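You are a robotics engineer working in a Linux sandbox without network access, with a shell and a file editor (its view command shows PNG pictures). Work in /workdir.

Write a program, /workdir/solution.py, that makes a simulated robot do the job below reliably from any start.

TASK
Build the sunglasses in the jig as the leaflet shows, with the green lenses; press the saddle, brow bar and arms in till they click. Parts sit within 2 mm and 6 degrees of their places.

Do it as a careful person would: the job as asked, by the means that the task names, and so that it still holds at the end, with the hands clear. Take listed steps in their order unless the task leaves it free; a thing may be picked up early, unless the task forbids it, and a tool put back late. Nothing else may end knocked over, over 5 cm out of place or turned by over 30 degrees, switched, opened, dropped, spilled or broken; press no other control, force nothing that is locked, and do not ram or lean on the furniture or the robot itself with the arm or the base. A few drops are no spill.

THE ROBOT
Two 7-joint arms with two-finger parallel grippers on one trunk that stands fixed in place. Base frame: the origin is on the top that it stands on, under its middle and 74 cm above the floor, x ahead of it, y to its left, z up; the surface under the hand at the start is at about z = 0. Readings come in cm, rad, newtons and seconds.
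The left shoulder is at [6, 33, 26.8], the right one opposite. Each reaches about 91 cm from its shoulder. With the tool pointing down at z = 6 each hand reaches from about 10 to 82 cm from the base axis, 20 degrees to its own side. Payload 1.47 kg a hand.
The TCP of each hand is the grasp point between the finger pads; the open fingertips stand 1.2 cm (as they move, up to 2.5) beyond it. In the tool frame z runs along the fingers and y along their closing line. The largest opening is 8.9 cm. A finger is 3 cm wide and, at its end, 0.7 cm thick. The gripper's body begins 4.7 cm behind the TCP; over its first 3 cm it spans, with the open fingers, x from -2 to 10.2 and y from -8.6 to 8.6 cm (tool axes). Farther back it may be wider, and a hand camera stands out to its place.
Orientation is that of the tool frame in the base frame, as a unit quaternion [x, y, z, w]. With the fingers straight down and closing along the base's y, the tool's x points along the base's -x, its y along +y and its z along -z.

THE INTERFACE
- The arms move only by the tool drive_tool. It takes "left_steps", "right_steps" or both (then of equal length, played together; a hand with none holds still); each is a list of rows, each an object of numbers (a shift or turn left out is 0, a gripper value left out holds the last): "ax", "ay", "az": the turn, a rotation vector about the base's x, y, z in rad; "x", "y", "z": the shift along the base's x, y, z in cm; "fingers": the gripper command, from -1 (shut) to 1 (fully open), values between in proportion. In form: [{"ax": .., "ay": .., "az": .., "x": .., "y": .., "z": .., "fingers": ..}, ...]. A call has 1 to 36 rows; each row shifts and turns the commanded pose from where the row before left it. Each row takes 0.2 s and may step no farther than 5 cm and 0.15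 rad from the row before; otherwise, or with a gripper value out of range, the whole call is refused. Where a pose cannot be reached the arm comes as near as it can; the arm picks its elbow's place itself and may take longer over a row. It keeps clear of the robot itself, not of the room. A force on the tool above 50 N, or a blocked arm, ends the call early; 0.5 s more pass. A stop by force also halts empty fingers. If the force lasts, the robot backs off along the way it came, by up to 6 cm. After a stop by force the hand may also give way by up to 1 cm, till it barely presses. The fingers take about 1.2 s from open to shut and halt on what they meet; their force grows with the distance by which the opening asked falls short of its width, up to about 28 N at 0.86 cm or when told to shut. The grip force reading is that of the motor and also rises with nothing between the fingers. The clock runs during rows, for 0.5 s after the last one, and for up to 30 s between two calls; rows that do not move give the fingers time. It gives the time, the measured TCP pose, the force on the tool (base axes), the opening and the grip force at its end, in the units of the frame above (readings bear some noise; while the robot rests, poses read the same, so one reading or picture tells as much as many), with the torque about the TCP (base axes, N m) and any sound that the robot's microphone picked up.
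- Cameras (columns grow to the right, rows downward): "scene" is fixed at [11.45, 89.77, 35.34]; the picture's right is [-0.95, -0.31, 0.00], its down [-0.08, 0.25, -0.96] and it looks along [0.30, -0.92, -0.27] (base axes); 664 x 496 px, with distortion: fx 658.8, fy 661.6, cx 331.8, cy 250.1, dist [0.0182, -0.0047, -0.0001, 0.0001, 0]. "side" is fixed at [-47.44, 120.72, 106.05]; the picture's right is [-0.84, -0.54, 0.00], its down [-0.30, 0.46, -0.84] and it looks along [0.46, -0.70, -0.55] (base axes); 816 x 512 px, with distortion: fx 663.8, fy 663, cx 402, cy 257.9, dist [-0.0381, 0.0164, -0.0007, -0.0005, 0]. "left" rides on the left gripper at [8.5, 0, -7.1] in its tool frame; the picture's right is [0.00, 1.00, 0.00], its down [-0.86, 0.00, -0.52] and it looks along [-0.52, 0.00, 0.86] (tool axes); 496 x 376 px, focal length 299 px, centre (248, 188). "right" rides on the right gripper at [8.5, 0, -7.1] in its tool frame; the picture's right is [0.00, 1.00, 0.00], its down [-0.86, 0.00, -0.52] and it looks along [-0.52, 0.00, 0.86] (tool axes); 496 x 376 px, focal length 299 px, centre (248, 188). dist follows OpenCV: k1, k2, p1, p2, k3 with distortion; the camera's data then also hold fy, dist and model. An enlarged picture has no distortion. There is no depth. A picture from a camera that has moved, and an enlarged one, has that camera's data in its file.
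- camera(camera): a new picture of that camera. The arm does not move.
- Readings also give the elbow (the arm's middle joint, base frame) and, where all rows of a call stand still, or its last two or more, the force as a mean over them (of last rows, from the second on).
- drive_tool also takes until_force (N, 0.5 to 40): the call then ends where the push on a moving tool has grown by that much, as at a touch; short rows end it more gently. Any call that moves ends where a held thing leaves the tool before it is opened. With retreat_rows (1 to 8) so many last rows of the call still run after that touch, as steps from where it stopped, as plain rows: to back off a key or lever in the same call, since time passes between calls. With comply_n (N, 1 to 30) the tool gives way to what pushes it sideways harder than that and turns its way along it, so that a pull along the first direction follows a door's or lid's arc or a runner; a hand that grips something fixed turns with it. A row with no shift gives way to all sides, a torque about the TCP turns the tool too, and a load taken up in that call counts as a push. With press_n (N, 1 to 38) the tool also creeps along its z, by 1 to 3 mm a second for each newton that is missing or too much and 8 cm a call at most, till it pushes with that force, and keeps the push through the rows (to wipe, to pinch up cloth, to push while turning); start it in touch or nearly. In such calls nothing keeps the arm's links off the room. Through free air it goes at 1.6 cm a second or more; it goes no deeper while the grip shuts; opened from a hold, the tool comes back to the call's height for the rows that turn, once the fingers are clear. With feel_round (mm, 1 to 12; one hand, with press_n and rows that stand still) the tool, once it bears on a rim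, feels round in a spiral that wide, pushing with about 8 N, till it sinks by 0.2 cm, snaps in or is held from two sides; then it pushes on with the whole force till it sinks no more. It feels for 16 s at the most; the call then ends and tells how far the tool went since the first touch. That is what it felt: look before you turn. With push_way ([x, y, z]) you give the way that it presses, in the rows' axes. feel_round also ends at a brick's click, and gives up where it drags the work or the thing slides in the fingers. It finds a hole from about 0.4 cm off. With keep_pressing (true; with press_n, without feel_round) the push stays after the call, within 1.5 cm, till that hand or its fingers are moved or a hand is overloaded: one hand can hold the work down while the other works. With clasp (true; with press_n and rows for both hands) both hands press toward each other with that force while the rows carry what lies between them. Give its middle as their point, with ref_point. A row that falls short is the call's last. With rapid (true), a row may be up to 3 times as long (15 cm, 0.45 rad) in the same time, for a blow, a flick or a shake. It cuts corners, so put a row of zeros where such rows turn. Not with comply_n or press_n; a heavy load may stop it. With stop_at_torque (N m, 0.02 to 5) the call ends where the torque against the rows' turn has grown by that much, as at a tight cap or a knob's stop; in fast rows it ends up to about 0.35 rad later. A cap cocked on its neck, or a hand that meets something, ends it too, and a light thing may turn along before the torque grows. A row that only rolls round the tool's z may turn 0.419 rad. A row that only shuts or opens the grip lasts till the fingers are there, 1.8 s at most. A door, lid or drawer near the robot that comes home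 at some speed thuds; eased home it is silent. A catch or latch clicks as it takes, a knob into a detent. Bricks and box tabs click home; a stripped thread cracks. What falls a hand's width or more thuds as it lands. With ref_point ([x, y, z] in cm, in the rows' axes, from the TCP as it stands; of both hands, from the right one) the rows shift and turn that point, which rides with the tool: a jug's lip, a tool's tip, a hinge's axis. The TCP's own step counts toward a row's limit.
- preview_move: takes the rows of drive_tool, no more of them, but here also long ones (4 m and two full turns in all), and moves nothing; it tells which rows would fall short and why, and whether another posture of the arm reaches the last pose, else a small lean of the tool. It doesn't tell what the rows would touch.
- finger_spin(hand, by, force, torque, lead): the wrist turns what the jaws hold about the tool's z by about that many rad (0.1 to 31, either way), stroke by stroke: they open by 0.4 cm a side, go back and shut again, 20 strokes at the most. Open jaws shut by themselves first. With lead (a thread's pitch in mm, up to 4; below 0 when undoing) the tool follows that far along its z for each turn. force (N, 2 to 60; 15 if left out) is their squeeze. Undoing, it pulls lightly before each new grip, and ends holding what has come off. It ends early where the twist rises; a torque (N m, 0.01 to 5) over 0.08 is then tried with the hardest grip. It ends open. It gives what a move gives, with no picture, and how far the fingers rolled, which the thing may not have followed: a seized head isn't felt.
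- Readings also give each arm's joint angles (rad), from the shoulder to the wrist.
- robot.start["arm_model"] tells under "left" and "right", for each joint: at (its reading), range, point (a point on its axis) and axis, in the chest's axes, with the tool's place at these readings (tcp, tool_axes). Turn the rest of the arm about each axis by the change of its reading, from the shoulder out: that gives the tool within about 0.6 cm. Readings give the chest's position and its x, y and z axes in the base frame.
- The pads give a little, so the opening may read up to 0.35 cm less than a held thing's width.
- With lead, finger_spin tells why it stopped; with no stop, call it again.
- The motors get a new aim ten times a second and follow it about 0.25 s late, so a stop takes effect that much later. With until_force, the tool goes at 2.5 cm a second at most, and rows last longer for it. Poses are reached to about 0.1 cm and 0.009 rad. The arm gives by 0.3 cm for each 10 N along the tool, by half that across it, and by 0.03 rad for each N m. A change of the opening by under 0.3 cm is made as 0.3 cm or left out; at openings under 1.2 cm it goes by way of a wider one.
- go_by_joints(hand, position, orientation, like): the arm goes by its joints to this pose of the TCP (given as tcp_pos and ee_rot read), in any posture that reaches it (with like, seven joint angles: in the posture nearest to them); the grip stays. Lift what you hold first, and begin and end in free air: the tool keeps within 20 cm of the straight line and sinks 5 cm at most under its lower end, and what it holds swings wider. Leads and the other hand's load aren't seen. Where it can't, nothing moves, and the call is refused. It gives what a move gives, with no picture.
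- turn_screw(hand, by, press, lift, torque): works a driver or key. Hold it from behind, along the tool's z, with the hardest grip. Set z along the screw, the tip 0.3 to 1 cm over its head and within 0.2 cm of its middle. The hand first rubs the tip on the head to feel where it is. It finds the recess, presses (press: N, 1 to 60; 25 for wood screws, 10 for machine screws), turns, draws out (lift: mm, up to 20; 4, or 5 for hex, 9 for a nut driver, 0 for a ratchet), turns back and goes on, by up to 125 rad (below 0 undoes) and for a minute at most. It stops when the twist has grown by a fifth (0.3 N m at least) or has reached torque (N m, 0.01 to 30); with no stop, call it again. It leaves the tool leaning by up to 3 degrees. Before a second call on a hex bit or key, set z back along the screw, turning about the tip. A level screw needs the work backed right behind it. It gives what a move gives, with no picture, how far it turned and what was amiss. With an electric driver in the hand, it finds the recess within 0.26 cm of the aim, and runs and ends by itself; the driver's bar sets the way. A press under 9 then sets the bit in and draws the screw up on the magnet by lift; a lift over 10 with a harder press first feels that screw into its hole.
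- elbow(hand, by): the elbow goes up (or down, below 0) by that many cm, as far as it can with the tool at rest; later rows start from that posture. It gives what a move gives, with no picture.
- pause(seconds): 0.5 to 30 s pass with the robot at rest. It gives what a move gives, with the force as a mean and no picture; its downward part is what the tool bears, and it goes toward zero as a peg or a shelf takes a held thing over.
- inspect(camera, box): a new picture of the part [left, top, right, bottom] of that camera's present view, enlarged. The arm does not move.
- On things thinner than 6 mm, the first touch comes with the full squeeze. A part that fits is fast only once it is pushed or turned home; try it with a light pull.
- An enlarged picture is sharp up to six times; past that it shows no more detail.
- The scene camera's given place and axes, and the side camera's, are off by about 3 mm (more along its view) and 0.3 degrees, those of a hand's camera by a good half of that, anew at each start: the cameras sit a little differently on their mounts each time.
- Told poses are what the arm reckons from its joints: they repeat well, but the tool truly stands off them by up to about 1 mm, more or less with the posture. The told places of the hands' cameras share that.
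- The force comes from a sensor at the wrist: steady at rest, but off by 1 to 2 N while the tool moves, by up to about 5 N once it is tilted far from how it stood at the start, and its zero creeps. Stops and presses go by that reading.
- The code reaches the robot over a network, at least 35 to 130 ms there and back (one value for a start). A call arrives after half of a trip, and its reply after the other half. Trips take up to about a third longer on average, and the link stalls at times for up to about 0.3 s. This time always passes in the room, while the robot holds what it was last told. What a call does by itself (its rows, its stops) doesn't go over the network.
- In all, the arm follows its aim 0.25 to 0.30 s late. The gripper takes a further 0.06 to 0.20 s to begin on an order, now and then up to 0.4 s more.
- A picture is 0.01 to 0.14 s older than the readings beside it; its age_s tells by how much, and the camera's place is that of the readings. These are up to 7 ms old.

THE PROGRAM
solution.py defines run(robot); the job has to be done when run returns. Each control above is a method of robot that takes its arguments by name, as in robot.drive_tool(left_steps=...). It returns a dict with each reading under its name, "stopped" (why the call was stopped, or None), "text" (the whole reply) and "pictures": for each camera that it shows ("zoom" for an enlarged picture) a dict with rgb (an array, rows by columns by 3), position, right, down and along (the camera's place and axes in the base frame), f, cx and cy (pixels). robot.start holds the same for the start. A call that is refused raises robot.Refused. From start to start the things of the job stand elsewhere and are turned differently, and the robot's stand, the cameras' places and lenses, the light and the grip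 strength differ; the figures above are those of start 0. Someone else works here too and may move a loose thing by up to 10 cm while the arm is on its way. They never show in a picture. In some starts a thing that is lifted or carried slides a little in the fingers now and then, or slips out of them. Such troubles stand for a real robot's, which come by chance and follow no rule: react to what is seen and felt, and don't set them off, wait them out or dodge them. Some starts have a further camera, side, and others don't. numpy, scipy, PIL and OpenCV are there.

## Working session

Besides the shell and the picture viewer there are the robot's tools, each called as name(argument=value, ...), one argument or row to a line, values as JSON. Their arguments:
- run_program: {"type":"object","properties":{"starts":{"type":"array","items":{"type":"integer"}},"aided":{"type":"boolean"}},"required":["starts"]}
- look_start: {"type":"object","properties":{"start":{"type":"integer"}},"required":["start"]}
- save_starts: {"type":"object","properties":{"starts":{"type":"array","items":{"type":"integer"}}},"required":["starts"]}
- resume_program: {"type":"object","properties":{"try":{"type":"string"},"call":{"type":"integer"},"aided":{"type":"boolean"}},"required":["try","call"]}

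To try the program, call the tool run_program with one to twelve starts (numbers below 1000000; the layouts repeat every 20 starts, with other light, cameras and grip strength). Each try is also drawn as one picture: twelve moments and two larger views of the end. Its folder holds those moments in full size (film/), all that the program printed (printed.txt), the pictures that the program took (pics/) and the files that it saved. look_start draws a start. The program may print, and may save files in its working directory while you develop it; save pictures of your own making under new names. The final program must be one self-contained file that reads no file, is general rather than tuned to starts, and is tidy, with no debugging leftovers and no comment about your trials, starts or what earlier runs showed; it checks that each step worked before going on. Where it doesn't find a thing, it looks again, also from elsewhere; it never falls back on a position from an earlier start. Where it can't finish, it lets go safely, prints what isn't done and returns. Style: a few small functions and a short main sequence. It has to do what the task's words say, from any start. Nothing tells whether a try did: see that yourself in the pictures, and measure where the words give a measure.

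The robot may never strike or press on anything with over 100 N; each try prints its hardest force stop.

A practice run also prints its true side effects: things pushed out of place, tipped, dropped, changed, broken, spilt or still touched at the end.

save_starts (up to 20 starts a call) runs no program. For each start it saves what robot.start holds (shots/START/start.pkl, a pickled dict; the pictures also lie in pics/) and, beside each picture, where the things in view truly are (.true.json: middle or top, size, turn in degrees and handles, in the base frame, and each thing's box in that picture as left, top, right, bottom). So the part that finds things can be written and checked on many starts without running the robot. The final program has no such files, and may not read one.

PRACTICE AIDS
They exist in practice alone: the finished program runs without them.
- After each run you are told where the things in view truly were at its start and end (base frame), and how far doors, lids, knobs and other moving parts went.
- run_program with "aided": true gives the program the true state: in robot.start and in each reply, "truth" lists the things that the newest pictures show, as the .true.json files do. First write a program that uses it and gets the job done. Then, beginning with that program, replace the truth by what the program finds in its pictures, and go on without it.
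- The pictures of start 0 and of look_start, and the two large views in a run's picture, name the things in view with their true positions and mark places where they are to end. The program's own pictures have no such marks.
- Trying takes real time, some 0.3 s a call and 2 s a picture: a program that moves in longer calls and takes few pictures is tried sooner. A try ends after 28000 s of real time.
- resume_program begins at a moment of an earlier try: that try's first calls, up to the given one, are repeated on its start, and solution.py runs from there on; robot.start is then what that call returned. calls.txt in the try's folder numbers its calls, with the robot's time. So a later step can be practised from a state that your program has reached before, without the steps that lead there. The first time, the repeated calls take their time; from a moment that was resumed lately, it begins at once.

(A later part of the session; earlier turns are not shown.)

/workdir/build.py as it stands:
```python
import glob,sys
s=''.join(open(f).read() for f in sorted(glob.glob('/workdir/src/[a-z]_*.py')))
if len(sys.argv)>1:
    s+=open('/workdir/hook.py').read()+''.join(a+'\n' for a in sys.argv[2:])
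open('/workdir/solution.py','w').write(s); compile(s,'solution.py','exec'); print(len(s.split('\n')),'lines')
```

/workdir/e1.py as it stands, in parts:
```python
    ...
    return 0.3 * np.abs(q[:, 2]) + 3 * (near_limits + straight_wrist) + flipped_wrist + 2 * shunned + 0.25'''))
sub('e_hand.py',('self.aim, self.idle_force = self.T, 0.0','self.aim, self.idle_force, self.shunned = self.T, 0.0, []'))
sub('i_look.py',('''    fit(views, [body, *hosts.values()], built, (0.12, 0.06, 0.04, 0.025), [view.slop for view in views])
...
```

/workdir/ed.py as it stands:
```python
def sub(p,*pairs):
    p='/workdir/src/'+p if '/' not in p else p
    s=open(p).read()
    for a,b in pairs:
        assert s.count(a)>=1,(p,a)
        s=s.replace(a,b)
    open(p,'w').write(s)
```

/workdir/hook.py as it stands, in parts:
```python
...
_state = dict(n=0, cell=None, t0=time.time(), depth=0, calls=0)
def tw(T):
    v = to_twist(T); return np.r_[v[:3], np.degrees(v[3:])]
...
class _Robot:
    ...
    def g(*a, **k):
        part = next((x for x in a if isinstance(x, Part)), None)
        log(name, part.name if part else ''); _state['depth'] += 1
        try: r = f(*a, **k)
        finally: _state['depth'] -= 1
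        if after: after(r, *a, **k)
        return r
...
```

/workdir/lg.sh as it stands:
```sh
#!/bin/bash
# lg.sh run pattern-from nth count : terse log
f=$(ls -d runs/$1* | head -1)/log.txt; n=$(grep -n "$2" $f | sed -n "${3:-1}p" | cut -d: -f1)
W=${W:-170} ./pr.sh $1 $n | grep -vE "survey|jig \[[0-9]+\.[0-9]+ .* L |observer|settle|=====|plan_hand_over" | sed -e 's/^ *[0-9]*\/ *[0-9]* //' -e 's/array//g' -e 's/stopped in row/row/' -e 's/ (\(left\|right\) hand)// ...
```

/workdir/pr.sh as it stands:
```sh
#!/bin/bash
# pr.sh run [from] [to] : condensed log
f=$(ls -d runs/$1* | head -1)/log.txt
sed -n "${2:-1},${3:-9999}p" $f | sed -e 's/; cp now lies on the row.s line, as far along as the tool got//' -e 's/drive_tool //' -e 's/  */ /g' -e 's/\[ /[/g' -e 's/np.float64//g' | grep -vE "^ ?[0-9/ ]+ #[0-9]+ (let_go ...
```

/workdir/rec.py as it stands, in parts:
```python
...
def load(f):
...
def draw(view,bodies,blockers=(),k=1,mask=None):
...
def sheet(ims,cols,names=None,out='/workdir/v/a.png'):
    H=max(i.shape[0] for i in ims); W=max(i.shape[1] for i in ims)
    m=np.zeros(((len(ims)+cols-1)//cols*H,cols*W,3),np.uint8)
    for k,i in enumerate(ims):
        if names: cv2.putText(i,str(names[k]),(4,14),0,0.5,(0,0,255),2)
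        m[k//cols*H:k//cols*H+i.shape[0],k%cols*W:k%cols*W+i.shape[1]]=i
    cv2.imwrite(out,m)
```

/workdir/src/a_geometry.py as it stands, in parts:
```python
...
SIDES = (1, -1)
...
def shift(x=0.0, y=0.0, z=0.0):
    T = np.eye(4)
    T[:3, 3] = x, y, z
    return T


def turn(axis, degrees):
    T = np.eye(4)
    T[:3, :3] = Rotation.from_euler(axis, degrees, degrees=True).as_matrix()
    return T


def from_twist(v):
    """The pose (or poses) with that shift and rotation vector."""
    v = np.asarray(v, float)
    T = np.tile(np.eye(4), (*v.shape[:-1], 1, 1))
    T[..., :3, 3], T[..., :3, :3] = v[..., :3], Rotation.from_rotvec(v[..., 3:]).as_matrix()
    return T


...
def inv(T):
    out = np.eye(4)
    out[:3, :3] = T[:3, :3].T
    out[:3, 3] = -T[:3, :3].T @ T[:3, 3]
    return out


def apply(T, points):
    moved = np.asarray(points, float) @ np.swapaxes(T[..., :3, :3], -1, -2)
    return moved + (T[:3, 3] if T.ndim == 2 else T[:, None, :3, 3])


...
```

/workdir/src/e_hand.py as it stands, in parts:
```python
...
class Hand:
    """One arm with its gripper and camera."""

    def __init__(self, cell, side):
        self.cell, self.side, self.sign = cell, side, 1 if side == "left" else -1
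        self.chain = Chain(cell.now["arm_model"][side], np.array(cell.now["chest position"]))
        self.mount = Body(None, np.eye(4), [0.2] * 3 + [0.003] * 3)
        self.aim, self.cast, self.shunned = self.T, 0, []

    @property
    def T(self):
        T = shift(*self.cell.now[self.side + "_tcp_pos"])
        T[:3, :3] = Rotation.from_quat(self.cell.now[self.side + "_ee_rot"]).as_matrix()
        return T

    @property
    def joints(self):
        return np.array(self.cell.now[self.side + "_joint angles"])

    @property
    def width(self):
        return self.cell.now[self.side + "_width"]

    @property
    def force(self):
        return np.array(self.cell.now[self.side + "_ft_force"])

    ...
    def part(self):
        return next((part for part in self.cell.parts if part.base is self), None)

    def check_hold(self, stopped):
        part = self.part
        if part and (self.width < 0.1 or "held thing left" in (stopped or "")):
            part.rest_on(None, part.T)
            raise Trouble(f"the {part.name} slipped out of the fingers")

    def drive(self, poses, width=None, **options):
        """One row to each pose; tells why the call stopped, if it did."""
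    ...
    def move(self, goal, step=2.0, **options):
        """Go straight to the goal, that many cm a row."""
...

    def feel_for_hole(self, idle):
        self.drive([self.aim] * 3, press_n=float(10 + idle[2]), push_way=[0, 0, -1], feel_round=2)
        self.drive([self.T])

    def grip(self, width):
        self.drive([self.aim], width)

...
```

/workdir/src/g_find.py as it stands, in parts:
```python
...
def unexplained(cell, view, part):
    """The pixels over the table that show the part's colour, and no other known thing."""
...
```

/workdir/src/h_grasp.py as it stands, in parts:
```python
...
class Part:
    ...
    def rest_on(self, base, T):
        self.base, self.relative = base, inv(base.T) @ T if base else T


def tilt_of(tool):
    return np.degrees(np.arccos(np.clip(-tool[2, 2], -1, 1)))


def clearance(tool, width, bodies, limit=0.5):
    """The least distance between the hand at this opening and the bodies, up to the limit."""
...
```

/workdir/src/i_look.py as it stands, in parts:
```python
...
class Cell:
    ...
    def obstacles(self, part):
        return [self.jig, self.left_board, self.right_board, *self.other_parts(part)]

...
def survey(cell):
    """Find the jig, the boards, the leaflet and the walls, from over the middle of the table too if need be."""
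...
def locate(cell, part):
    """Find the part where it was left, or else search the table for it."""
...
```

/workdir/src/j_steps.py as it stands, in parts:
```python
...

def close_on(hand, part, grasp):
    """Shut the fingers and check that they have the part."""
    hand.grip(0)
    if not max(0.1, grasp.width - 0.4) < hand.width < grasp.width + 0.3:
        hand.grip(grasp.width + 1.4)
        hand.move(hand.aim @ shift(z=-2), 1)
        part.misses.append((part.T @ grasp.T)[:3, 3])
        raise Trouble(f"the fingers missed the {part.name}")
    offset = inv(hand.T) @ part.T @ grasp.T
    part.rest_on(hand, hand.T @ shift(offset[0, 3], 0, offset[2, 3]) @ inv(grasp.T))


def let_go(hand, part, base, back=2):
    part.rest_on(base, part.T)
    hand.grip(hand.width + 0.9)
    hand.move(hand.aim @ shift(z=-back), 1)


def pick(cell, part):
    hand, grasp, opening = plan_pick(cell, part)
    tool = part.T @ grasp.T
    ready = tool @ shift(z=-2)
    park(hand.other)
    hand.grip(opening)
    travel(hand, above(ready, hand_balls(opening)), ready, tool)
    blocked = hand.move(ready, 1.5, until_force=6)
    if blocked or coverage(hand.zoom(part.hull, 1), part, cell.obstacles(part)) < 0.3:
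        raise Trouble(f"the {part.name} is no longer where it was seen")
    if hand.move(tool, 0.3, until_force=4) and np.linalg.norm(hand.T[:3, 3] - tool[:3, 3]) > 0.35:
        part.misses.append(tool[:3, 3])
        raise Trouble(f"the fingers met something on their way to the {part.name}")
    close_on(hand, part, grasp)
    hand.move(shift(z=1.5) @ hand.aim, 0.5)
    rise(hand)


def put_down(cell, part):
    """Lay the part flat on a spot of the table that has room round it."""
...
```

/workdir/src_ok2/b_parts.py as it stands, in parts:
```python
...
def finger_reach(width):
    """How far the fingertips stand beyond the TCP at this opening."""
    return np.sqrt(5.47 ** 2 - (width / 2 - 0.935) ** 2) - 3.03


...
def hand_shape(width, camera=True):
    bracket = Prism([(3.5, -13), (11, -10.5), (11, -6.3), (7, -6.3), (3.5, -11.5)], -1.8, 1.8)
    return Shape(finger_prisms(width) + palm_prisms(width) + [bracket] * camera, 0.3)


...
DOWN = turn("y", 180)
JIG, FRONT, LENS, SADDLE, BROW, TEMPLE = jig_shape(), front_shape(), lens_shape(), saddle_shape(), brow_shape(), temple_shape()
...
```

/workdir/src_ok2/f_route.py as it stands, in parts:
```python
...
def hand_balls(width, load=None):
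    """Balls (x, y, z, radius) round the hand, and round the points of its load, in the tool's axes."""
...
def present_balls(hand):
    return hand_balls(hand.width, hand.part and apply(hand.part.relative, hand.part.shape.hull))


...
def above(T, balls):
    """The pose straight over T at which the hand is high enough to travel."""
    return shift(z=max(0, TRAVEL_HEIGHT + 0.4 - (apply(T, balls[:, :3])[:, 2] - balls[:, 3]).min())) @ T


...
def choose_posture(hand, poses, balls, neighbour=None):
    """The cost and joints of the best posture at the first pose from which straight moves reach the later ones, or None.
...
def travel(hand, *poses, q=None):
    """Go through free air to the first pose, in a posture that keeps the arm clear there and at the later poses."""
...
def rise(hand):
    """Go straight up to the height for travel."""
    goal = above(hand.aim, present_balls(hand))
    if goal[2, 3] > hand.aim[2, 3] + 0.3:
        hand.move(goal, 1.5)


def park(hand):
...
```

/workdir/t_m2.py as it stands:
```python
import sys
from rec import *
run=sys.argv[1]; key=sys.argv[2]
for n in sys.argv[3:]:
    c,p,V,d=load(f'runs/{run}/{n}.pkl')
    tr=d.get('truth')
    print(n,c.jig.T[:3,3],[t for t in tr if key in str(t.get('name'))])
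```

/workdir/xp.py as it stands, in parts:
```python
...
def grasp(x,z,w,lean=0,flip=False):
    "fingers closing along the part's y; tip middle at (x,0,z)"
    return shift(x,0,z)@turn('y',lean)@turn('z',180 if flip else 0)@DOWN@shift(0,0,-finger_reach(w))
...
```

View /workdir/v/a.png

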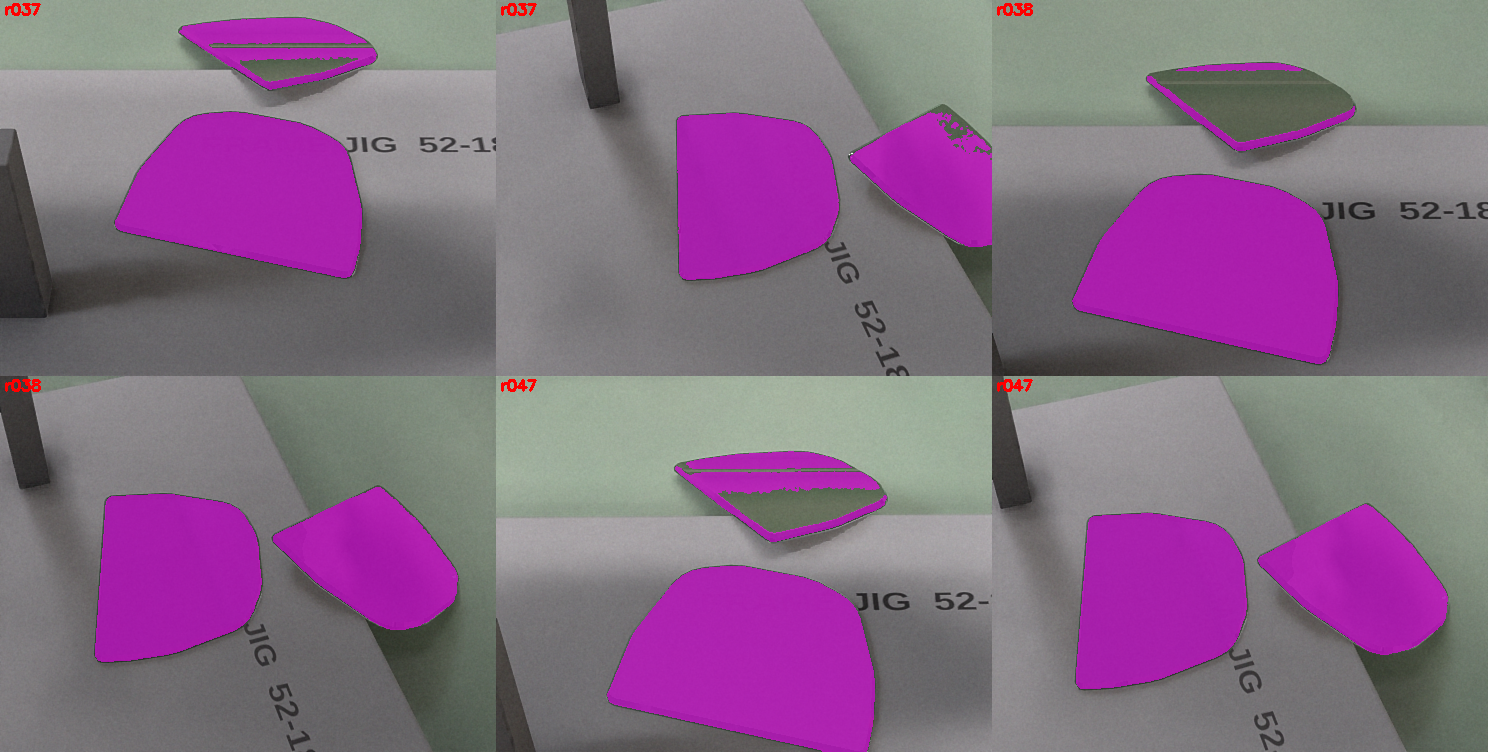

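```bash
cd /workdir && cat > t_m.py <<'EOF'
import sys
from rec import *
ims=[]; names=[]
for a in sys.argv[2:]:
    run,n=a.split('/')
    c,p,V,d=load(f'runs/044_start{run}/{n}.pkl')
    for v in V:
        m=unexplained(c,v,p)
        if 'r' in sys.argv[1]: ims.append(draw(v,[])); names.append(n)
        if 'm' in sys.argv[1]: ims.append(draw(v,[],mask=m)); names.append(n)
sheet(ims,4,names)
EOF
python t_m.py rm 180/b166 180/b167 180/r169 189/b078 189/b079 189/r080; python t_m2.py 044_start180 temple b166| cut -c1-500;  python t_m2.py 044_start189 temple b078| cut -c1-500
```

```text
b166 [35.56  1.54  0.  ] [{'name': 'temple arm', 'centre': [36.2, -1.3, 1.6], 'size': [0.4, 13.6, 2.8], 'yaw': -2.0, 'tilt': 90, 'foot_top_z': [1.4, 1.8]}, {'name': 'temple arm', 'centre': [36.8, -5.3, 5.2], 'size': [0.4, 13.6, 2.8], 'yaw': -90.0, 'tilt': 0, 'foot_top_z': [3.7, 6.6]}]
b078 [30.82  0.67  0.01] [{'name': 'temple arm', 'centre': [31.3, 0.0, 4.4], 'size': [0.4, 13.6, 2.8], 'yaw': 88.0, 'tilt': 148, 'foot_top_z': [-0.4, 9.2]}, {'name': 'temple arm', 'centre': [32.2, -6.3, 5.2], 'size': [0.4, 13.6, 2.8], 'yaw': -90.0, 'tilt': 0, 'foot_top_z': [3.7, 6.6]}]
```

View /workdir/v/a.png

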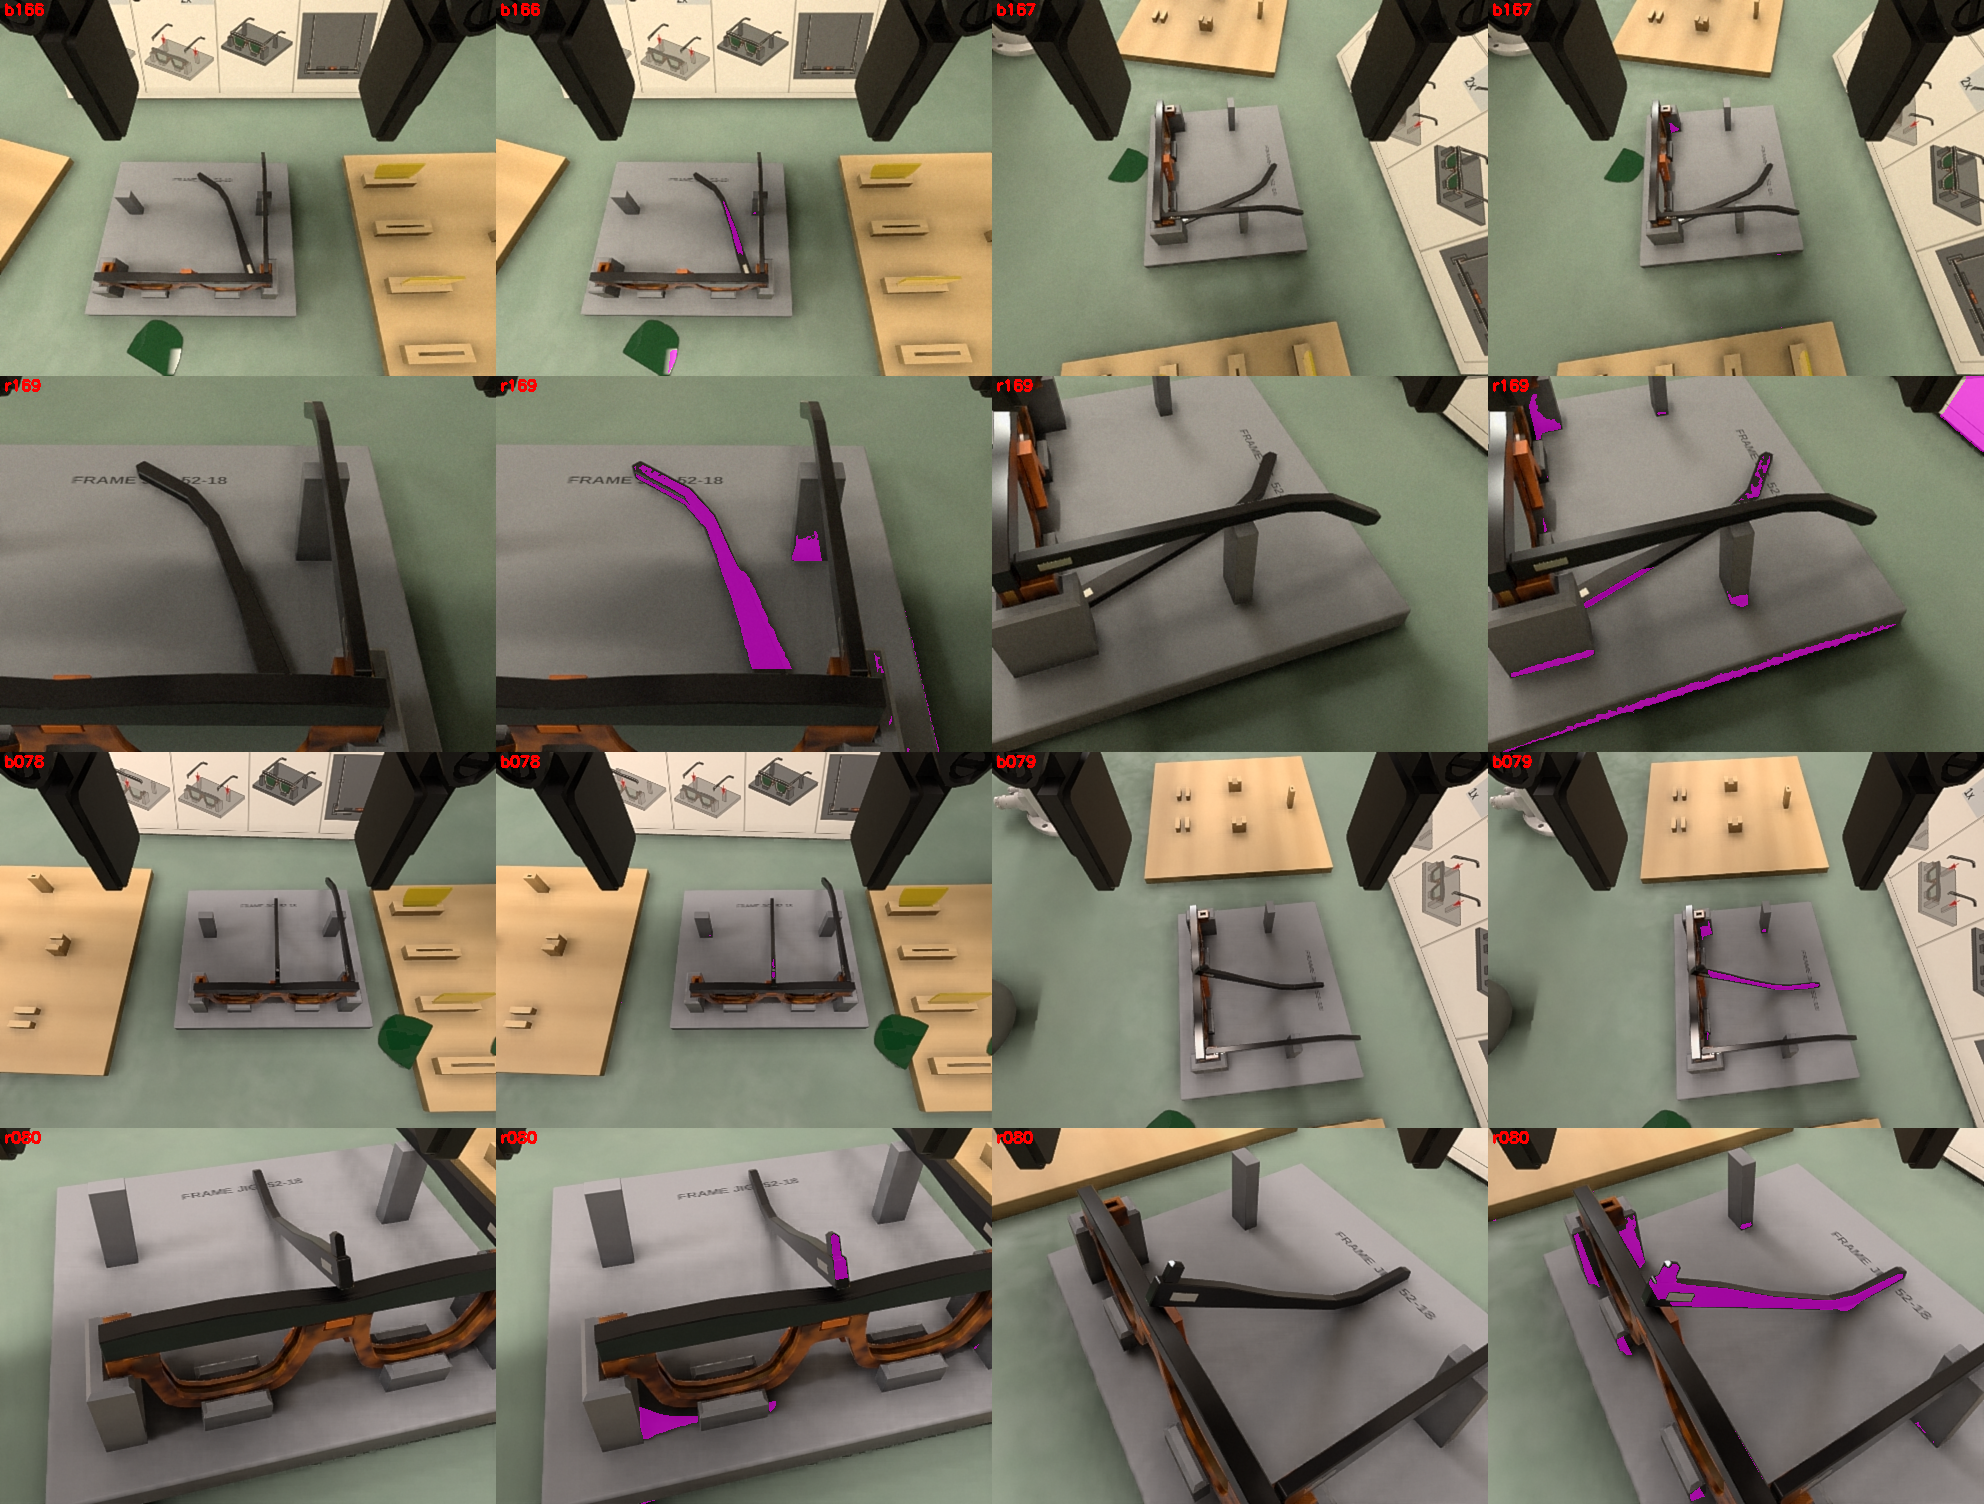

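```bash
cd /workdir && for r in 046 047 048 049; do echo $r; cat runs/${r}_*/printed.txt | cut -c1-170 | head -16; done
```

```text
046
4.96 no room
3.79 3 0.7 0.9 | tip z 1.48 f 3.1 | closed w 3.77 tip z 1.50 f [-0.4  0.4  5.1] | w 2.93 2.93 grip 0
4.96 no room
3.79 3 0.7 0.25 | tip z 1.48 f 2.4 | closed w 3.68 tip z 1.60 f [ 0.4 -0.9  3.9] | w 3.60 3.60 grip 0
4.96 no room
3.79 6 0.7 0.9 | tip z 1.47 f 5.4 | closed w 3.68 tip z 1.57 f [0.4 0.2 8.3] | w 2.80 2.80 grip 0
4.96 0 0.7 0.25 | tip z 1.48 f 0.1 | closed w 4.89 tip z 1.49 f [-2.3 -2.3  7.9] | w 4.89 4.89 grip 17
3.79 0 0.7 0.25 | tip z 1.50 f 0.5 | closed w 3.77 tip z 1.50 f [-0.2  0.   2.4] | w 3.56 3.56 grip 0
4.96 3 1.4 0.5 | tip z 1.47 f 2.8 | closed w 4.89 tip z 1.49 f [-4.6 -3.8 13.6] | w 4.89 4.89 grip 17
3.79 3 1.4 0.5 | tip z 1.77 f 2.9 | closed w 3.32 tip z 1.52 f [-0.5 -1.   5.2] | w 3.28 3.28 grip 0
END [1, 0, 0, 0, 0, 0, 0] 284 calls 0 clicks
047
Traceback (most recent call last):
  File "solution.py", line 1837, in run
    return INSTEAD(cell)
  File "solution.py", line 1887, in INSTEAD
    go_and_face(h.other,P,[90,270],22,20,c.obstacles(p))
    ~~~~~~~~~~~^^^^^^^^^^^^^^^^^^^^^^^^^^^^^^^^^^^^^^^^^
  File "solution.py", line 1786, in go_and_face
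    r = _go_and_face(hand, points, headings, *a, **k)
  File "solution.py", line 894, in go_and_face
    raise Trouble(f"the {hand.side} hand has no view of a place")
<run_path>.Trouble: the left hand has no view of a place
END [1, 0, 0, 0, 0, 0, 0] 141 calls 0 clicks
048
  w 4.52 tip 1.50 [0.5 0.  1.4] 0.0
  w 3.12 tip 1.69 [1.6 0.3 3.6] 0.0
  w 3.23 tip 1.67 [ 0.9 -0.4  3.3] 0.0
  w 3.23 tip 1.80 [0.2 0.  0.1] 0.1
  w 3.23 tip 2.14 [-0.1 -0.1  0.3] 0.1
  w 3.23 tip 2.66 [0.2 0.2 0.2] 0.0
  w 4.48 tip 1.49 [-0.3 -0.3  2.8] 0.6
  w 3.32 tip 1.70 [ 0.3 -0.1  1.2] 0.3
  w 3.32 tip 1.88 [ 0.  -0.3  0.6] 0.1
  w 3.32 tip 2.08 [-0.1 -0.1  0. ] 0.1
  w 3.32 tip 2.38 [-0.2 -0.1  0.2] 0.1
  w 3.32 tip 2.88 [0.2 0.1 0.1] 0.1
END [1, 0, 0, 0, 0, 0, 0] 202 calls 0 clicks
049
4.96 2 0 0.25 | tip 1.48 f 2.3 roll 0.03 cop -3.8 | w 4.89 tip 1.50 f 4.2 g 17  | w 4.89 4.72 
4.96 5 0 0.25 | tip 1.49 f 5.1 roll 0.00 cop -0.1 | w 4.91 tip 1.50 f 8.4 g 17  | w 4.91 4.91 HELD
3.79 5 0 0.25 | tip 0.07 f 4.7 roll 0.08 cop 0.6 | w 3.68 tip 0.14 f 8.2 g 3  | w 3.51 3.51 
4.96 5 1 0.25 | tip 0.11 f 5.1 roll -0.69 cop -4.2 | w 4.63 tip 0.24 f 1.1 g 0 STOP | w 4.72 4.72 
4.96 5 -1 0.25 | tip 0.04 f 6.1 roll 0.46 cop 2.5 | w 4.72 tip 0.19 f 1.6 g 0 STOP | w 4.72 4.72 
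3.79 5 1 0.25 | tip 0.09 f 4.6 roll -0.81 cop -2.2 | w 3.64 tip 0.12 f 5.4 g 2  | w 3.60 3.60 
3.79 5 -1 0.25 | tip 0.08 f 4.6 roll 0.24 cop 2.6 | w 3.40 tip 0.24 f 13.2 g 21  | w 3.56 3.56 
4.96 10 0 0.25 | tip 0.03 f 9.9 roll 0.00 cop -1.4 | w 4.89 tip 0.10 f 13.9 g 17  | w 4.89 4.89 HELD
3.79 10 0 0.25 | tip 0.06 f 12.3 roll 0.25 cop 0.0 | w 3.79 tip 0.07 f 14.5 g 17  | w 3.77 3.77 HELD
4.96 5 0 0.9 | tip 0.07 f 5.8 roll 0.11 cop 0.8 | w 4.89 tip 0.09 f 10.9 g 21  | w 4.89 4.89 HELD
4.96 2 0 0.9 | tip 0.09 f 3.0 roll -0.12 cop -4.0 | w 4.89 tip 0.08 f 5.8 g 22  | w 4.89 4.89 HELD
END [1, 0, 0, 0, 0, 0, 0] 382 calls 0 clicks
```

```bash
cd /workdir && cat runs/04[0-4]_*/log.txt 2>/dev/null | grep -E "seen|meas " | python -c "
import sys,re
rows=[]
for l in sys.stdin:
    m=re.search(r'(d\d+_\w+) \[([-\d., ]+)\](.*)',l)
    if not m: continue
    s=[float(x) for x in m[2].split(',')]
    if len(s)>1 and max(s[0]+.05,s[1])>0.3 and max(s[0]+.05,s[1])<0.6: rows.append((max(s[0]+.05,s[1]),s,m[1],m[3].replace('array','')[:70]))
for r in sorted(rows): print(r[1:])
"; ls runs/043_start160 | head -5; grep -c . runs/043_start160/log.txt
```

```text
([0.0, 0.33], 'd055_bar', ' NONE')
([0.31, 0.0], 'd131_saddle', ' NONE')
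([0.0, 0.39], 'd054_bar', ' NONE')
([0.35, 0.0], 'd133_saddle', " (([35.31, -3.23, 15.26]), 'low 13.78', ([ 0.14, -0.04,  0.05,  5.06, ")
([0.02, 0.4], 'd030_lens', " (([28.99, -5.32,  0.97]), 'low 0.23', ([  0.76,  -0.06,   1.74, -17.1")
([0.0, 0.41], 'd091_arm', " (([ 69.93, -25.57,   0.33]), 'low -5.01', '')")
([0.37, 0.0], 'd132_saddle', " (([35.16, -3.31, 15.22]), 'low 13.76', ([0.14, 0.03, 0.07, 2.48, 0.45")
([0.0, 0.43], 'd169_arm', " (([39.96, -1.39, -3.63]), 'low -9.65', '')")
([0.47, 0.0], 'd130_saddle', " (([35.22, -3.2 , 15.36]), 'low 13.92', ([0.2 , 0.12, 0.17, 2.44, 0.14")
([0.0, 0.57], 'd001_front', " (([23.88, 34.69,  3.12]), 'low 1.22', '')")
([0.0, 0.57], 'd001_front', " (([29.38, 35.29,  3.13]), 'low 1.21', '')")
([0.0, 0.57], 'd008_front', " (([29.17, 13.97,  3.22]), 'low 1.22', '')")
([0.0, 0.57], 'd008_front', " (([33.1 ,  7.56,  3.29]), 'low 1.38', '')")
([0.0, 0.58], 'd001_front', " (([30.81, 39.03,  3.1 ]), 'low 1.20', '')")
([0.0, 0.58], 'd059_bar', " (([31.94, 14.23,  2.23]), 'low 1.37', '')")
([0.0, 0.59], 'd001_front', " (([25.59, 29.42,  3.15]), 'low 1.23', '')")
([0.0, 0.59], 'd001_front', " (([37.33, 17.97,  1.05]), 'low 0.06', '')")
([0.0, 0.59], 'd002_front', " (([24.3 , 28.98,  3.13]), 'low 1.21', '')")
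([0.0, 0.59], 'd002_front', " (([24.44, 26.56,  3.16]), 'low 1.24', '')")
([0.0, 0.59], 'd008_front', " (([28.99, 23.84,  1.79]), 'low 1.26', '')")
([0.0, 0.59], 'd148_bar', " (([39.15, 14.39,  4.53]), 'low 1.32', '')")
calls.txt
d001_front.jpg
d002_saddle.jpg
d003_front.jpg
d004_ready.jpg
183
```

```bash
cd /workdir && cp -r src src_ok3 && python - <<'EOF'
from ed import sub
sub('e_hand.py',
("""        self.aim, self.cast, self.shunned = self.T, 0, []
""","""        self.aim, self.cast, self.shunned = self.T, 0, []
"""),
("""    @property
    def other(self):""","""    @property
    def torque(self):
        return np.array(self.cell.now[self.side + "_wrist_torque"])

    @property
    def squeezes(self):
        return self.width > 0.1 and self.cell.now[self.side + "_grasp_force"] > 3

    @property
    def other(self):"""),
("""        if part and (self.width < 0.1 or "held thing left" in (stopped or "")):""","""        if part and (not self.squeezes or "held thing left" in (stopped or "")):"""),
("""    def feel_for_hole(self, idle):""","""    def tread(self, force, idle, idle_torque):
        \"\"\"Go on along the fingers, by a centimetre at most, till both tips bear evenly on what lies under them.\"\"\"
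        for _ in range(10):
            felt, roll = (idle - self.force) @ self.T[:3, 2], (self.torque - idle_torque) @ self.T[:3, 0]
            step = from_twist([0, 0, np.clip(0.025 * (force + 1 - felt), -0.1, 0.1), 0.025 * roll, 0, 0])
            if (felt > force and abs(roll) < 0.07) or self.drive([self.aim @ step]):
                break

    def feel_for_hole(self, idle):"""))
sub('j_steps.py',
("""    hand.grip(0)
    if not max(0.1, grasp.width - 0.4) < hand.width < grasp.width + 0.3:
""","""    hand.grip(grasp.width - 0.9 if grasp.width > 1.5 else 0)
    if not (hand.squeezes and -0.4 < hand.width - grasp.width < 0.3):
"""),
("""    if hand.move(tool, 0.3, until_force=4) and""","""    idle = hand.force, hand.torque
    if hand.move(tool, 0.3, until_force=4) and"""),
("""    close_on(hand, part, grasp)
    hand.move(shift(z=1.5) @ hand.aim, 0.5)""","""    if part.shape is LENS and grasp.width > 1:
        hand.tread(11, *idle)
    close_on(hand, part, grasp)
    hand.move(shift(z=1.5) @ hand.aim, 0.5)"""))
EOF
cat > x_lens4.txt <<'EOF'
RESUME=('044_start180',109,1)
def INSTEAD(c):
    p=c.lenses[0]; _state['part']=p; rng=np.random.default_rng(1)
    allg=list(p.kind.grasps)
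    for k in range(12):
        try:
            locate(c,p)
            want=(4.96,3.79)[k%2]
            p.kind=p.kind._replace(grasps=[g for g in allg if g.width==want])
            pick(c,p); h=p.base
            print(k,want,'held',h.width,c.now[h.side+'_grasp_force'],h.side)
            p.kind=p.kind._replace(grasps=allg)
            p.misses=[]
            if k%3==2:
                put_down(c,p)
            else:
                T=shift(*(c.jig.T[:3,3]+[rng.uniform(-1,5),rng.uniform(-3,3),1.45+finger_reach(h.width)]))@turn('z',rng.uniform(0,360))@DOWN
                travel(h,above(T,present_balls(h)),T); h.move(T,.5,until_force=3); let_go(h,p,c.table); rise(h)
            p.misses=[]
        except Trouble as e:
            print(k,'TROUBLE',e); p.misses=[]
            if p.held: put_down(c,p)
            survey(c)
_tread=Hand.tread
def _t2(s,f,i,t):
    n=_state['calls']; T0=s.T; _tread(s,f,i,t); print('   tread',_state['calls']-n,'f %.1f roll %.2f'%((i-s.force)@s.T[:3,2],(s.torque-t)@s.T[:3,0]),tw(inv(T0)@s.T),'tilt %.1f'%tilt_of(s.T),s.T[:3,3])
Hand.tread=_t2
EOF
python build.py dev "$(cat x_lens4.txt)"
```

```text
1916 lines
```

resume_program(
  try="044_start180",
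  call=109,
)

```text
start 180: the program ran to its end; ended at 687 s after 306 calls; force stops 3, the hardest at 86 N; side effects: none; picture: runs/050_start180/film.png
truly, at the start (base frame, cm): frame front middle [29.3, 35.3, 3.1], turned -106.0 degrees; green lens middle [24.2, -20.3, 3.4], turned -88.0 degrees; green lens middle [35.8, -20.0, 3.4], turned -88.0 degrees; nose saddle middle [39.6, 21.0, 1.5], turned -125.0 degrees; brow bar middle [36.5, 33.2, 2.9], turned -106.0 degrees; temple arm middle [33.2, -30.3, 3.2], turned -88.0 degrees; temple arm middle [33.4, -36.5, 3.2], turned -88.0 degrees; yellow lens middle [41.6, -19.9, 3.4], turned -88.0 degrees; yellow lens middle [30.0, -20.2, 3.4], turned -88.0 degrees; sunglasses leaflet middle [62.9, 0.5, 13.3], turned -90.0 degrees; right sunglasses parts board middle [33.3, -28.3, 2.1], turned -88.0 degrees; frame jig middle [35.9, 0.5, 2.9], turned -90.0 degrees; left sunglasses parts board middle [36.0, 33.4, 2.1], turned -106.0 degrees
truly, at the end (base frame, cm): frame front middle [30.4, 0.5, 3.7], turned -90.0 degrees; green lens middle [24.4, -20.8, 3.4], turned -88.0 degrees; green lens middle [27.3, -18.2, 1.3], turned -66.0 degrees; nose saddle middle [39.6, 21.0, 1.5], turned -125.0 degrees; brow bar middle [36.5, 33.2, 2.9], turned -106.0 degrees; temple arm middle [33.4, -30.6, 3.2], turned -88.0 degrees; temple arm middle [33.7, -36.8, 3.2], turned -87.0 degrees; yellow lens middle [30.3, -20.6, 3.4], turned -88.0 degrees; yellow lens middle [41.8, -20.1, 3.4], turned -88.0 degrees; right sunglasses parts board middle [33.5, -28.6, 2.1], turned -88.0 degrees; left sunglasses parts board middle [36.0, 33.4, 2.1], turned -106.0 degrees
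   tread 9 f 0.6 roll 0.02 [0.02 0.   0.05 0.1  0.5  0.  ] tilt 0.2 [35.75 -7.07  3.5 ]
0 4.96 held 4.89 19.9 right
0 TROUBLE the green lens slipped out of the fingers
   tread 8 f 3.6 roll 0.09 [ 0.04 -0.34 -0.06 -0.27 -0.5   0.41] tilt 0.2 [40.35  2.09  3.8 ]
1 TROUBLE the fingers missed the green lens
   tread 10 f 14.1 roll -0.09 [ 0.2   0.01  0.09 -0.72  0.02  0.21] tilt 0.3 [42.17  1.47  3.46]
2 4.96 held 4.84 16.6 left
   tread 10 f 13.2 roll -0.05 [ 0.03 -0.31  0.07  0.57 -0.24  0.  ] tilt 0.6 [20.73  1.18  2.29]
3 TROUBLE the green lens slipped out of the fingers
   tread 8 f 13.4 roll -0.02 [ 0.08 -0.11  0.14  0.51  0.8  -0.33] tilt 0.3 [19.79 -2.    2.13]
4 4.96 held 4.84 16.2 left
4 TROUBLE the green lens slipped out of the fingers
   tread 8 f 13.1 roll 0.05 [ 0.01  0.1   0.12 -0.14  0.45 -0.  ] tilt 0.3 [39.86 -1.17  3.64]
5 TROUBLE the fingers missed the green lens
   tread 10 f 10.7 roll -0.07 [ 0.02 -0.28  0.2  -0.62  0.38 -0.13] tilt 1.4 [41.08 -0.63  3.4 ]
6 TROUBLE the green lens slipped out of the fingers
   tread 8 f 11.0 roll 0.05 [ 0.    0.11  0.11 -0.47  0.51 -0.  ] tilt 0.3 [40.06 -1.14  3.64]
7 TROUBLE the fingers missed the green lens
   tread 9 f 5.4 roll 0.14 [-0.02  0.45  0.02  0.81 -0.63 -0.22] tilt 0.2 [42.19 -0.46  3.54]
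8 TROUBLE the green lens slipped out of the fingers
9 TROUBLE there is no room to grip the green lens
   tread 10 f 8.4 roll -0.33 [ 0.02  0.27  0.43 -3.07 -0.63 -0.07] tilt 19.7 [ 26.31 -18.3    3.32]
10 TROUBLE the green lens slipped out of the fingers
11 TROUBLE the fingers missed the green lens
END [1, 0, 0, 0, 0, 0, 0] 415 calls 0 clicks
```

```bash
cd /workdir && W=220 ./lg.sh 050 "locate" 1 70; sed -n 118,135p runs/050_start180/calls.txt | cut -c1-250
```

```text
#111 blobs b001 [[35, -8]]
#115 seen d002_lens [0.0, 0.83] (([35.25, -7.39, 1.48]), 'low 1.34', '')
#115 right grasp 3 w4.96 open 6.36 tilt 1
#119 coverage 0.99 d003_ready
#129 >> {} row 1: the held thing left the tool; cp is now the measured one [35.75 -7.07 3.5 ] [-0.3 -0.5 0.7]
#130 width 4.89
#134 >> go_by_joints {} stopped: the held thing left the tool; cp is now the measured one [35.56 1.62 11.04] [-1.4 1.5 0.2]
#140 blobs b004 [[40, 3]]
#144 seen d005_lens [0.0, 0.81] (([40.62, 2.9 , 1.44]), 'low 1.30', '')
#144 left grasp 2 w3.79 open 5.19 tilt 1
#148 coverage 0.98 d006_ready
#157 >> {} row 1: the held thing left the tool; cp is now the measured one [40.35 2.09 3.8 ] [-0.1 -0.1 3.2]
#158 >> {} row 1: the force on the tool passed its limit at 50 N (the readings are from after the stop); cp is now the measured one [40.55 1.99 4.16] [-0.5 0.4 1.8]
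#169 seen d007_lens [0.1, 0.81] (([41.71, 1.94, 1.49]), 'low 1.36', ([0.02, -0.05, 1.45, -0.3 , 0.14, 1.32]))
#169 left grasp 3 w4.96 open 6.36 tilt 1
#173 coverage 0.69 d008_ready
#185 width 4.84
#187 put_down green lens
#189 >> uf3 row 18: FORCE [19.96 0.06 2.38] [-0.3 -0.2 0.1]
#196 seen d009_lens [0.85] (([19.96, 0.82, 0.08]), 'low -0.07', ([-0.04, 0.05, 0.08, 0.73, 1.26, 0.69]))
#196 right grasp 7 w3.79 open 5.19 tilt 1
#202 coverage 1.00 d010_ready
#214 width 3.77
#215 >> {} row 3: the force on the tool passed its limit at 86 N (the readings are from after the stop); cp is now the measured one [20.84 1.19 2.7 ] [-0.6 -2.2 6.2]
#222 blobs b011 [[19, -1]]
#227 seen d012_lens [0.0, 0.8] (([19.67, -1.31, 0.1 ]), 'low -0.06', '')
#227 left grasp 3 w4.96 open 6.36 tilt 1
#232 coverage 0.96 d013_ready
#242 width 4.84
#246 >> uf3 row 15: the held thing left the tool; cp is now the measured one [40.83 -0.8 4.08] [-0.3 0.3 1.3]
#253 blobs b014 [[40, 0]]
#257 seen d015_lens [0.0, 0.82] (([40.06, -0.44, 1.49]), 'low 1.34', '')
#257 right grasp 3 w3.79 open 5.19 tilt 1
#261 coverage 1.00 d016_ready
#271 >> {} row 1: the held thing left the tool; cp is now the measured one [40.06 -1.05 4.08] [-1.1 -0.9 5.9]
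#282 seen d017_lens [0.84] (([40.46, -0.59, 1.54]), 'low 1.37', ([-0.07, -0.08, 0.43, -1.01, 0.91, 0.45]))
#282 right grasp 3 w4.96 open 6.36 tilt 2
#286 coverage 0.73 d018_ready
#298 width 4.84
#299 >> {} row 3: the held thing left the tool; cp is now the measured one [40.91 -0.94 4.1 ] [-0.4 -0.4 0.3]
#306 blobs b019 [[40, 0]]
#310 seen d020_lens [0.0, 0.83] (([40.25, -0.38, 1.49]), 'low 1.34', '')
#310 right grasp 3 w3.79 open 5.19 tilt 1
#314 coverage 0.98 d021_ready
#324 >> {} row 1: the force on the tool passed its limit at 50 N (the readings are from after the stop); cp is now the measured one [40.38 -0.93 4.11] [-1.8 -1.2 4.5]
#335 seen d022_lens [0.04, 0.73] (([41.49, -0.6 , 1.45]), 'low 1.31', ([-0.27, 0.03, 1.23, 0.26, -0.74, 0.94]))
#335 right grasp 2 w4.96 open 6.36 tilt 1
#339 coverage 1.00 d023_ready
#349 >> {} row 1: the held thing left the tool; cp is now the measured one [42.19 -0.46 3.54] [-1.3 -1. 5.5]
#350 width 4.91
#354 >> {} heard: thud [28.23 -22.58 39.72] [-0.3 -1.1 0.5]
#358 blobs b024 [[28, -18]]
#362 seen d025_lens [0.0, 0.78] (([27. , -17.61, 1.26]), 'low 1.11', '')
#369 seen d026_lens [0.82] (([26.99, -17.66, 1.26]), 'low 1.12', ([0.05, -0. , 0.03, 0.07, -0.21, 0.27]))
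#369 left grasp -1 w5.00 open 6.40 tilt 20
#376 coverage 0.81 d027_ready
#388 width 4.89
#389 >> {} row 3: the held thing left the tool; cp is now the measured one [26.42 -17.9 4.26] [-0.1 0. -0.2]
#398 blobs b028 [[27, -18]]
#402 seen d029_lens [0.0, 0.8] (([27.3 , -18.13, 1.29]), 'low 1.13', '')
#402 right grasp -1 w0.34 open 1.74 tilt 44
#406 coverage 1.00 d030_ready
#407 >> uf4 row 7: FORCE [25.97 -15.15 3.77] [-0.5 0.8 0. ]
#415 END [1, 0, 0, 0, 0, 0, 0]
118 195.4 s drive_tool
119 195.5 s inspect
120 197.5 s drive_tool
121 198.5 s drive_tool
122 199.2 s drive_tool
123 200.0 s drive_tool
124 200.8 s drive_tool
125 201.6 s drive_tool
126 203.0 s drive_tool
127 204.4 s drive_tool
128 206.0 s drive_tool
129 207.4 s drive_tool
130 208.6 s drive_tool
131 209.8 s drive_tool
132 211.2 s drive_tool
133 213.3 s go_by_joints
134 215.6 s go_by_joints
135 222.0 s go_by_joints
```

```bash
cd /workdir && cat > x_lens5.txt <<'EOF'
RESUME=('044_start180',109,1)
def attempt(c,p,h,axis,pitch,touch,sq,play):
    best=None
    spot=apply(p.T,[0,0,2.7] if axis>4 else [0,0,1.9]); floor=spot[2]-.11
    way=p.T[:3,0] if axis>4 else p.T[:3,2]
    for flip in 0,180:
        for s in SIDES:
            T=turn('z',np.degrees(np.arctan2(-way[0],way[1]))+flip)@turn('y',s*pitch)@DOWN
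            P=apply(T,hand_shape(round(axis,1)).points); low=P[P[:,2]<P[:,2].min()+.05]; m=(low.min(0)+low.max(0))/2; m[2]=low[:,2].min()
            tool=shift(*(np.r_[spot[:2],floor]-m))@T
            if clearance(shift(z=.3)@tool,axis+play,c.obstacles(p))<.1: continue
            ch=choose_posture(h,[above(tool,hand_balls(6)),tool],hand_balls(6))
            if ch and (best is None or ch[0]<best[0]): best=ch[0],tool
    if best is None: print(axis,pitch,'no room'); return False
    tool=best[1]
    park(h.other); h.grip(axis+play); travel(h,above(tool,hand_balls(6)),tool); up=shift(z=.35)@tool; h.move(up,1.5)
    for _ in range(2): h.drive([up@inv(h.T)@h.aim])
    idle=h.force; t0=h.torque; st0=None
    for _ in range(20):
        f=(h.force-idle)[2]
        if f>touch-1 or st0: break
        st0=h.drive([shift(z=-min(.2,.025*(touch-f)+.03))@h.aim])
    d0=h.T[:3,3]-tool[:3,3]; f0=h.force-idle; w0=h.width; t1=np.cross([0,0,1],h.torque-t0)@tool[:3,1]; r0=np.degrees(h.T[2,1])
    st=h.drive([h.aim],axis-sq); f1=h.force-idle; w1=h.width; z1=h.T[2,3]-tool[2,3]; g1=c.now[h.side+'_grasp_force']
    st2=h.move(shift(z=1.2)@h.aim,.2); w2=h.width; h.move(shift(z=2)@h.aim,1.5); h.drive([shift(y=2)@h.aim,h.aim,shift(x=2)@h.aim,h.aim]+[h.aim]*12); w3=h.width; g3=c.now[h.side+'_grasp_force']; held=g3>3
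    print(axis,pitch,touch,sq,play,'| dz %.2f f %.1f roll %.2f cop %.1f w %.2f | w %.2f dz %.2f f %.1f g %.0f'%(d0[2],f0[2],r0,100*t1/f0[2],w0,w1,z1,f1[2],g1),*[s[15:60] for s in (st0,st,st2) if s],'| w %.2f %.2f g %.0f'%(w2,w3,g3),'HELD' if held else '')
    if held and p.T[2,3]>1:
        p.rest_on(h,h.T@inv(tool)@p.T); rise(h); put_down(c,p)
    else:
        h.move(shift(z=.25)@tool,1); h.grip(axis+.7); rise(h); p.rest_on(c.table,p.T)
def INSTEAD(c):
    p=c.lenses[0]; _state['part']=p; h=c.hands[1]
    for t in TRIALS:
        try:
            locate(c,p); attempt(c,p,h,*t)
        except Trouble as e: print('trouble',e); survey(c)
TRIALS=[(4.96,0,6,.25,.7)]+[(a,pi,f,.25,.7) for f in (5,11) for pi in (40,20,0) for a in (4.96,3.79)]
EOF
python build.py dev "$(cat x_lens5.txt)"
```

```text
1926 lines
```

resume_program(
  try="044_start180",
  call=109,
)

```text
start 180: the program ran to its end; ended at 493 s after 227 calls; force stops 0; side effects: none; picture: runs/051_start180/film.png
truly, at the start (base frame, cm): frame front middle [29.3, 35.3, 3.1], turned -106.0 degrees; green lens middle [24.2, -20.3, 3.4], turned -88.0 degrees; green lens middle [35.8, -20.0, 3.4], turned -88.0 degrees; nose saddle middle [39.6, 21.0, 1.5], turned -125.0 degrees; brow bar middle [36.5, 33.2, 2.9], turned -106.0 degrees; temple arm middle [33.2, -30.3, 3.2], turned -88.0 degrees; temple arm middle [33.4, -36.5, 3.2], turned -88.0 degrees; yellow lens middle [41.6, -19.9, 3.4], turned -88.0 degrees; yellow lens middle [30.0, -20.2, 3.4], turned -88.0 degrees; sunglasses leaflet middle [62.9, 0.5, 13.3], turned -90.0 degrees; right sunglasses parts board middle [33.3, -28.3, 2.1], turned -88.0 degrees; frame jig middle [35.9, 0.5, 2.9], turned -90.0 degrees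; left sunglasses parts board middle [36.0, 33.4, 2.1], turned -106.0 degrees
truly, at the end (base frame, cm): frame front middle [30.8, 0.5, 3.7], turned -88.0 degrees; green lens middle [24.2, -20.4, 3.4], turned -88.0 degrees; green lens middle [15.1, -4.7, 0.1], turned -128.0 degrees; nose saddle middle [39.6, 21.0, 1.5], turned -125.0 degrees; brow bar middle [36.5, 33.2, 2.9], turned -106.0 degrees; temple arm middle [33.1, -30.3, 3.2], turned -88.0 degrees; temple arm middle [33.3, -36.5, 3.2], turned -88.0 degrees; yellow lens middle [30.0, -20.2, 3.4], turned -88.0 degrees; frame jig middle [36.3, 0.7, 2.9], turned -88.0 degrees; yellow lens middle [41.6, -19.8, 3.4], turned -88.0 degrees; right sunglasses parts board middle [33.2, -28.3, 2.1], turned -88.0 degrees; left sunglasses parts board middle [36.0, 33.4, 2.1], turned -106.0 degrees; sunglasses leaflet middle [62.9, 0.5, 13.3], turned -90.0 degrees
4.96 0 6 0.25 0.7 | dz -0.00 f 5.3 roll -0.14 cop 3.7 w 5.73 | w 4.89 dz 0.16 f 5.8 g 16 | w 4.89 4.89 g 16 HELD
trouble the green lens slipped out of the fingers
4.96 40 5 0.25 0.7 | dz 0.10 f 6.0 roll 0.03 cop 0.9 w 5.73 | w 4.80 dz 0.21 f 9.0 g 3 | w 4.72 4.72 g 0 
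3.79 40 5 0.25 0.7 | dz 0.08 f 5.7 roll -0.05 cop -0.0 w 4.48 | w 3.79 dz 0.13 f 5.7 g 18 | w 3.79 3.79 g 18 HELD
4.96 20 5 0.25 0.7 | dz -0.01 f 4.9 roll 0.11 cop 1.6 w 5.73 | w 4.89 dz 0.16 f 9.4 g 27 6 (right hand): the held thing left the tool; | w 4.72 4.72 g 0 
3.79 20 5 0.25 0.7 | dz 0.07 f 6.4 roll 0.11 cop -1.0 w 4.52 | w 3.77 dz 0.17 f 8.4 g 16 | w 3.77 3.77 g 17 HELD
4.96 0 5 0.25 0.7 | dz -0.02 f 5.4 roll 0.11 cop -0.5 w 5.68 | w 4.89 dz 0.15 f 8.0 g 17 | w 4.89 4.89 g 17 HELD
3.79 0 no room
4.96 40 11 0.25 0.7 | dz 0.05 f 11.2 roll 0.05 cop 1.7 w 5.68 | w 4.91 dz 0.17 f 16.3 g 18 | w 4.91 4.91 g 17 HELD
3.79 40 11 0.25 0.7 | dz 0.01 f 10.2 roll 0.08 cop 0.1 w 4.52 | w 3.79 dz 0.07 f 9.6 g 16 | w 3.79 3.79 g 16 HELD
4.96 20 11 0.25 0.7 | dz 0.07 f 11.1 roll -0.14 cop 1.3 w 5.75 | w 4.89 dz 0.26 f 18.8 g 17 | w 4.89 4.89 g 27 HELD
3.79 20 no room
4.96 0 11 0.25 0.7 | dz -0.04 f 10.4 roll -0.11 cop 1.2 w 5.75 | w 4.89 dz 0.13 f 16.3 g 16 | w 4.89 4.89 g 16 HELD
3.79 0 no room
END [1, 0, 0, 0, 0, 0, 0] 336 calls 0 clicks
```

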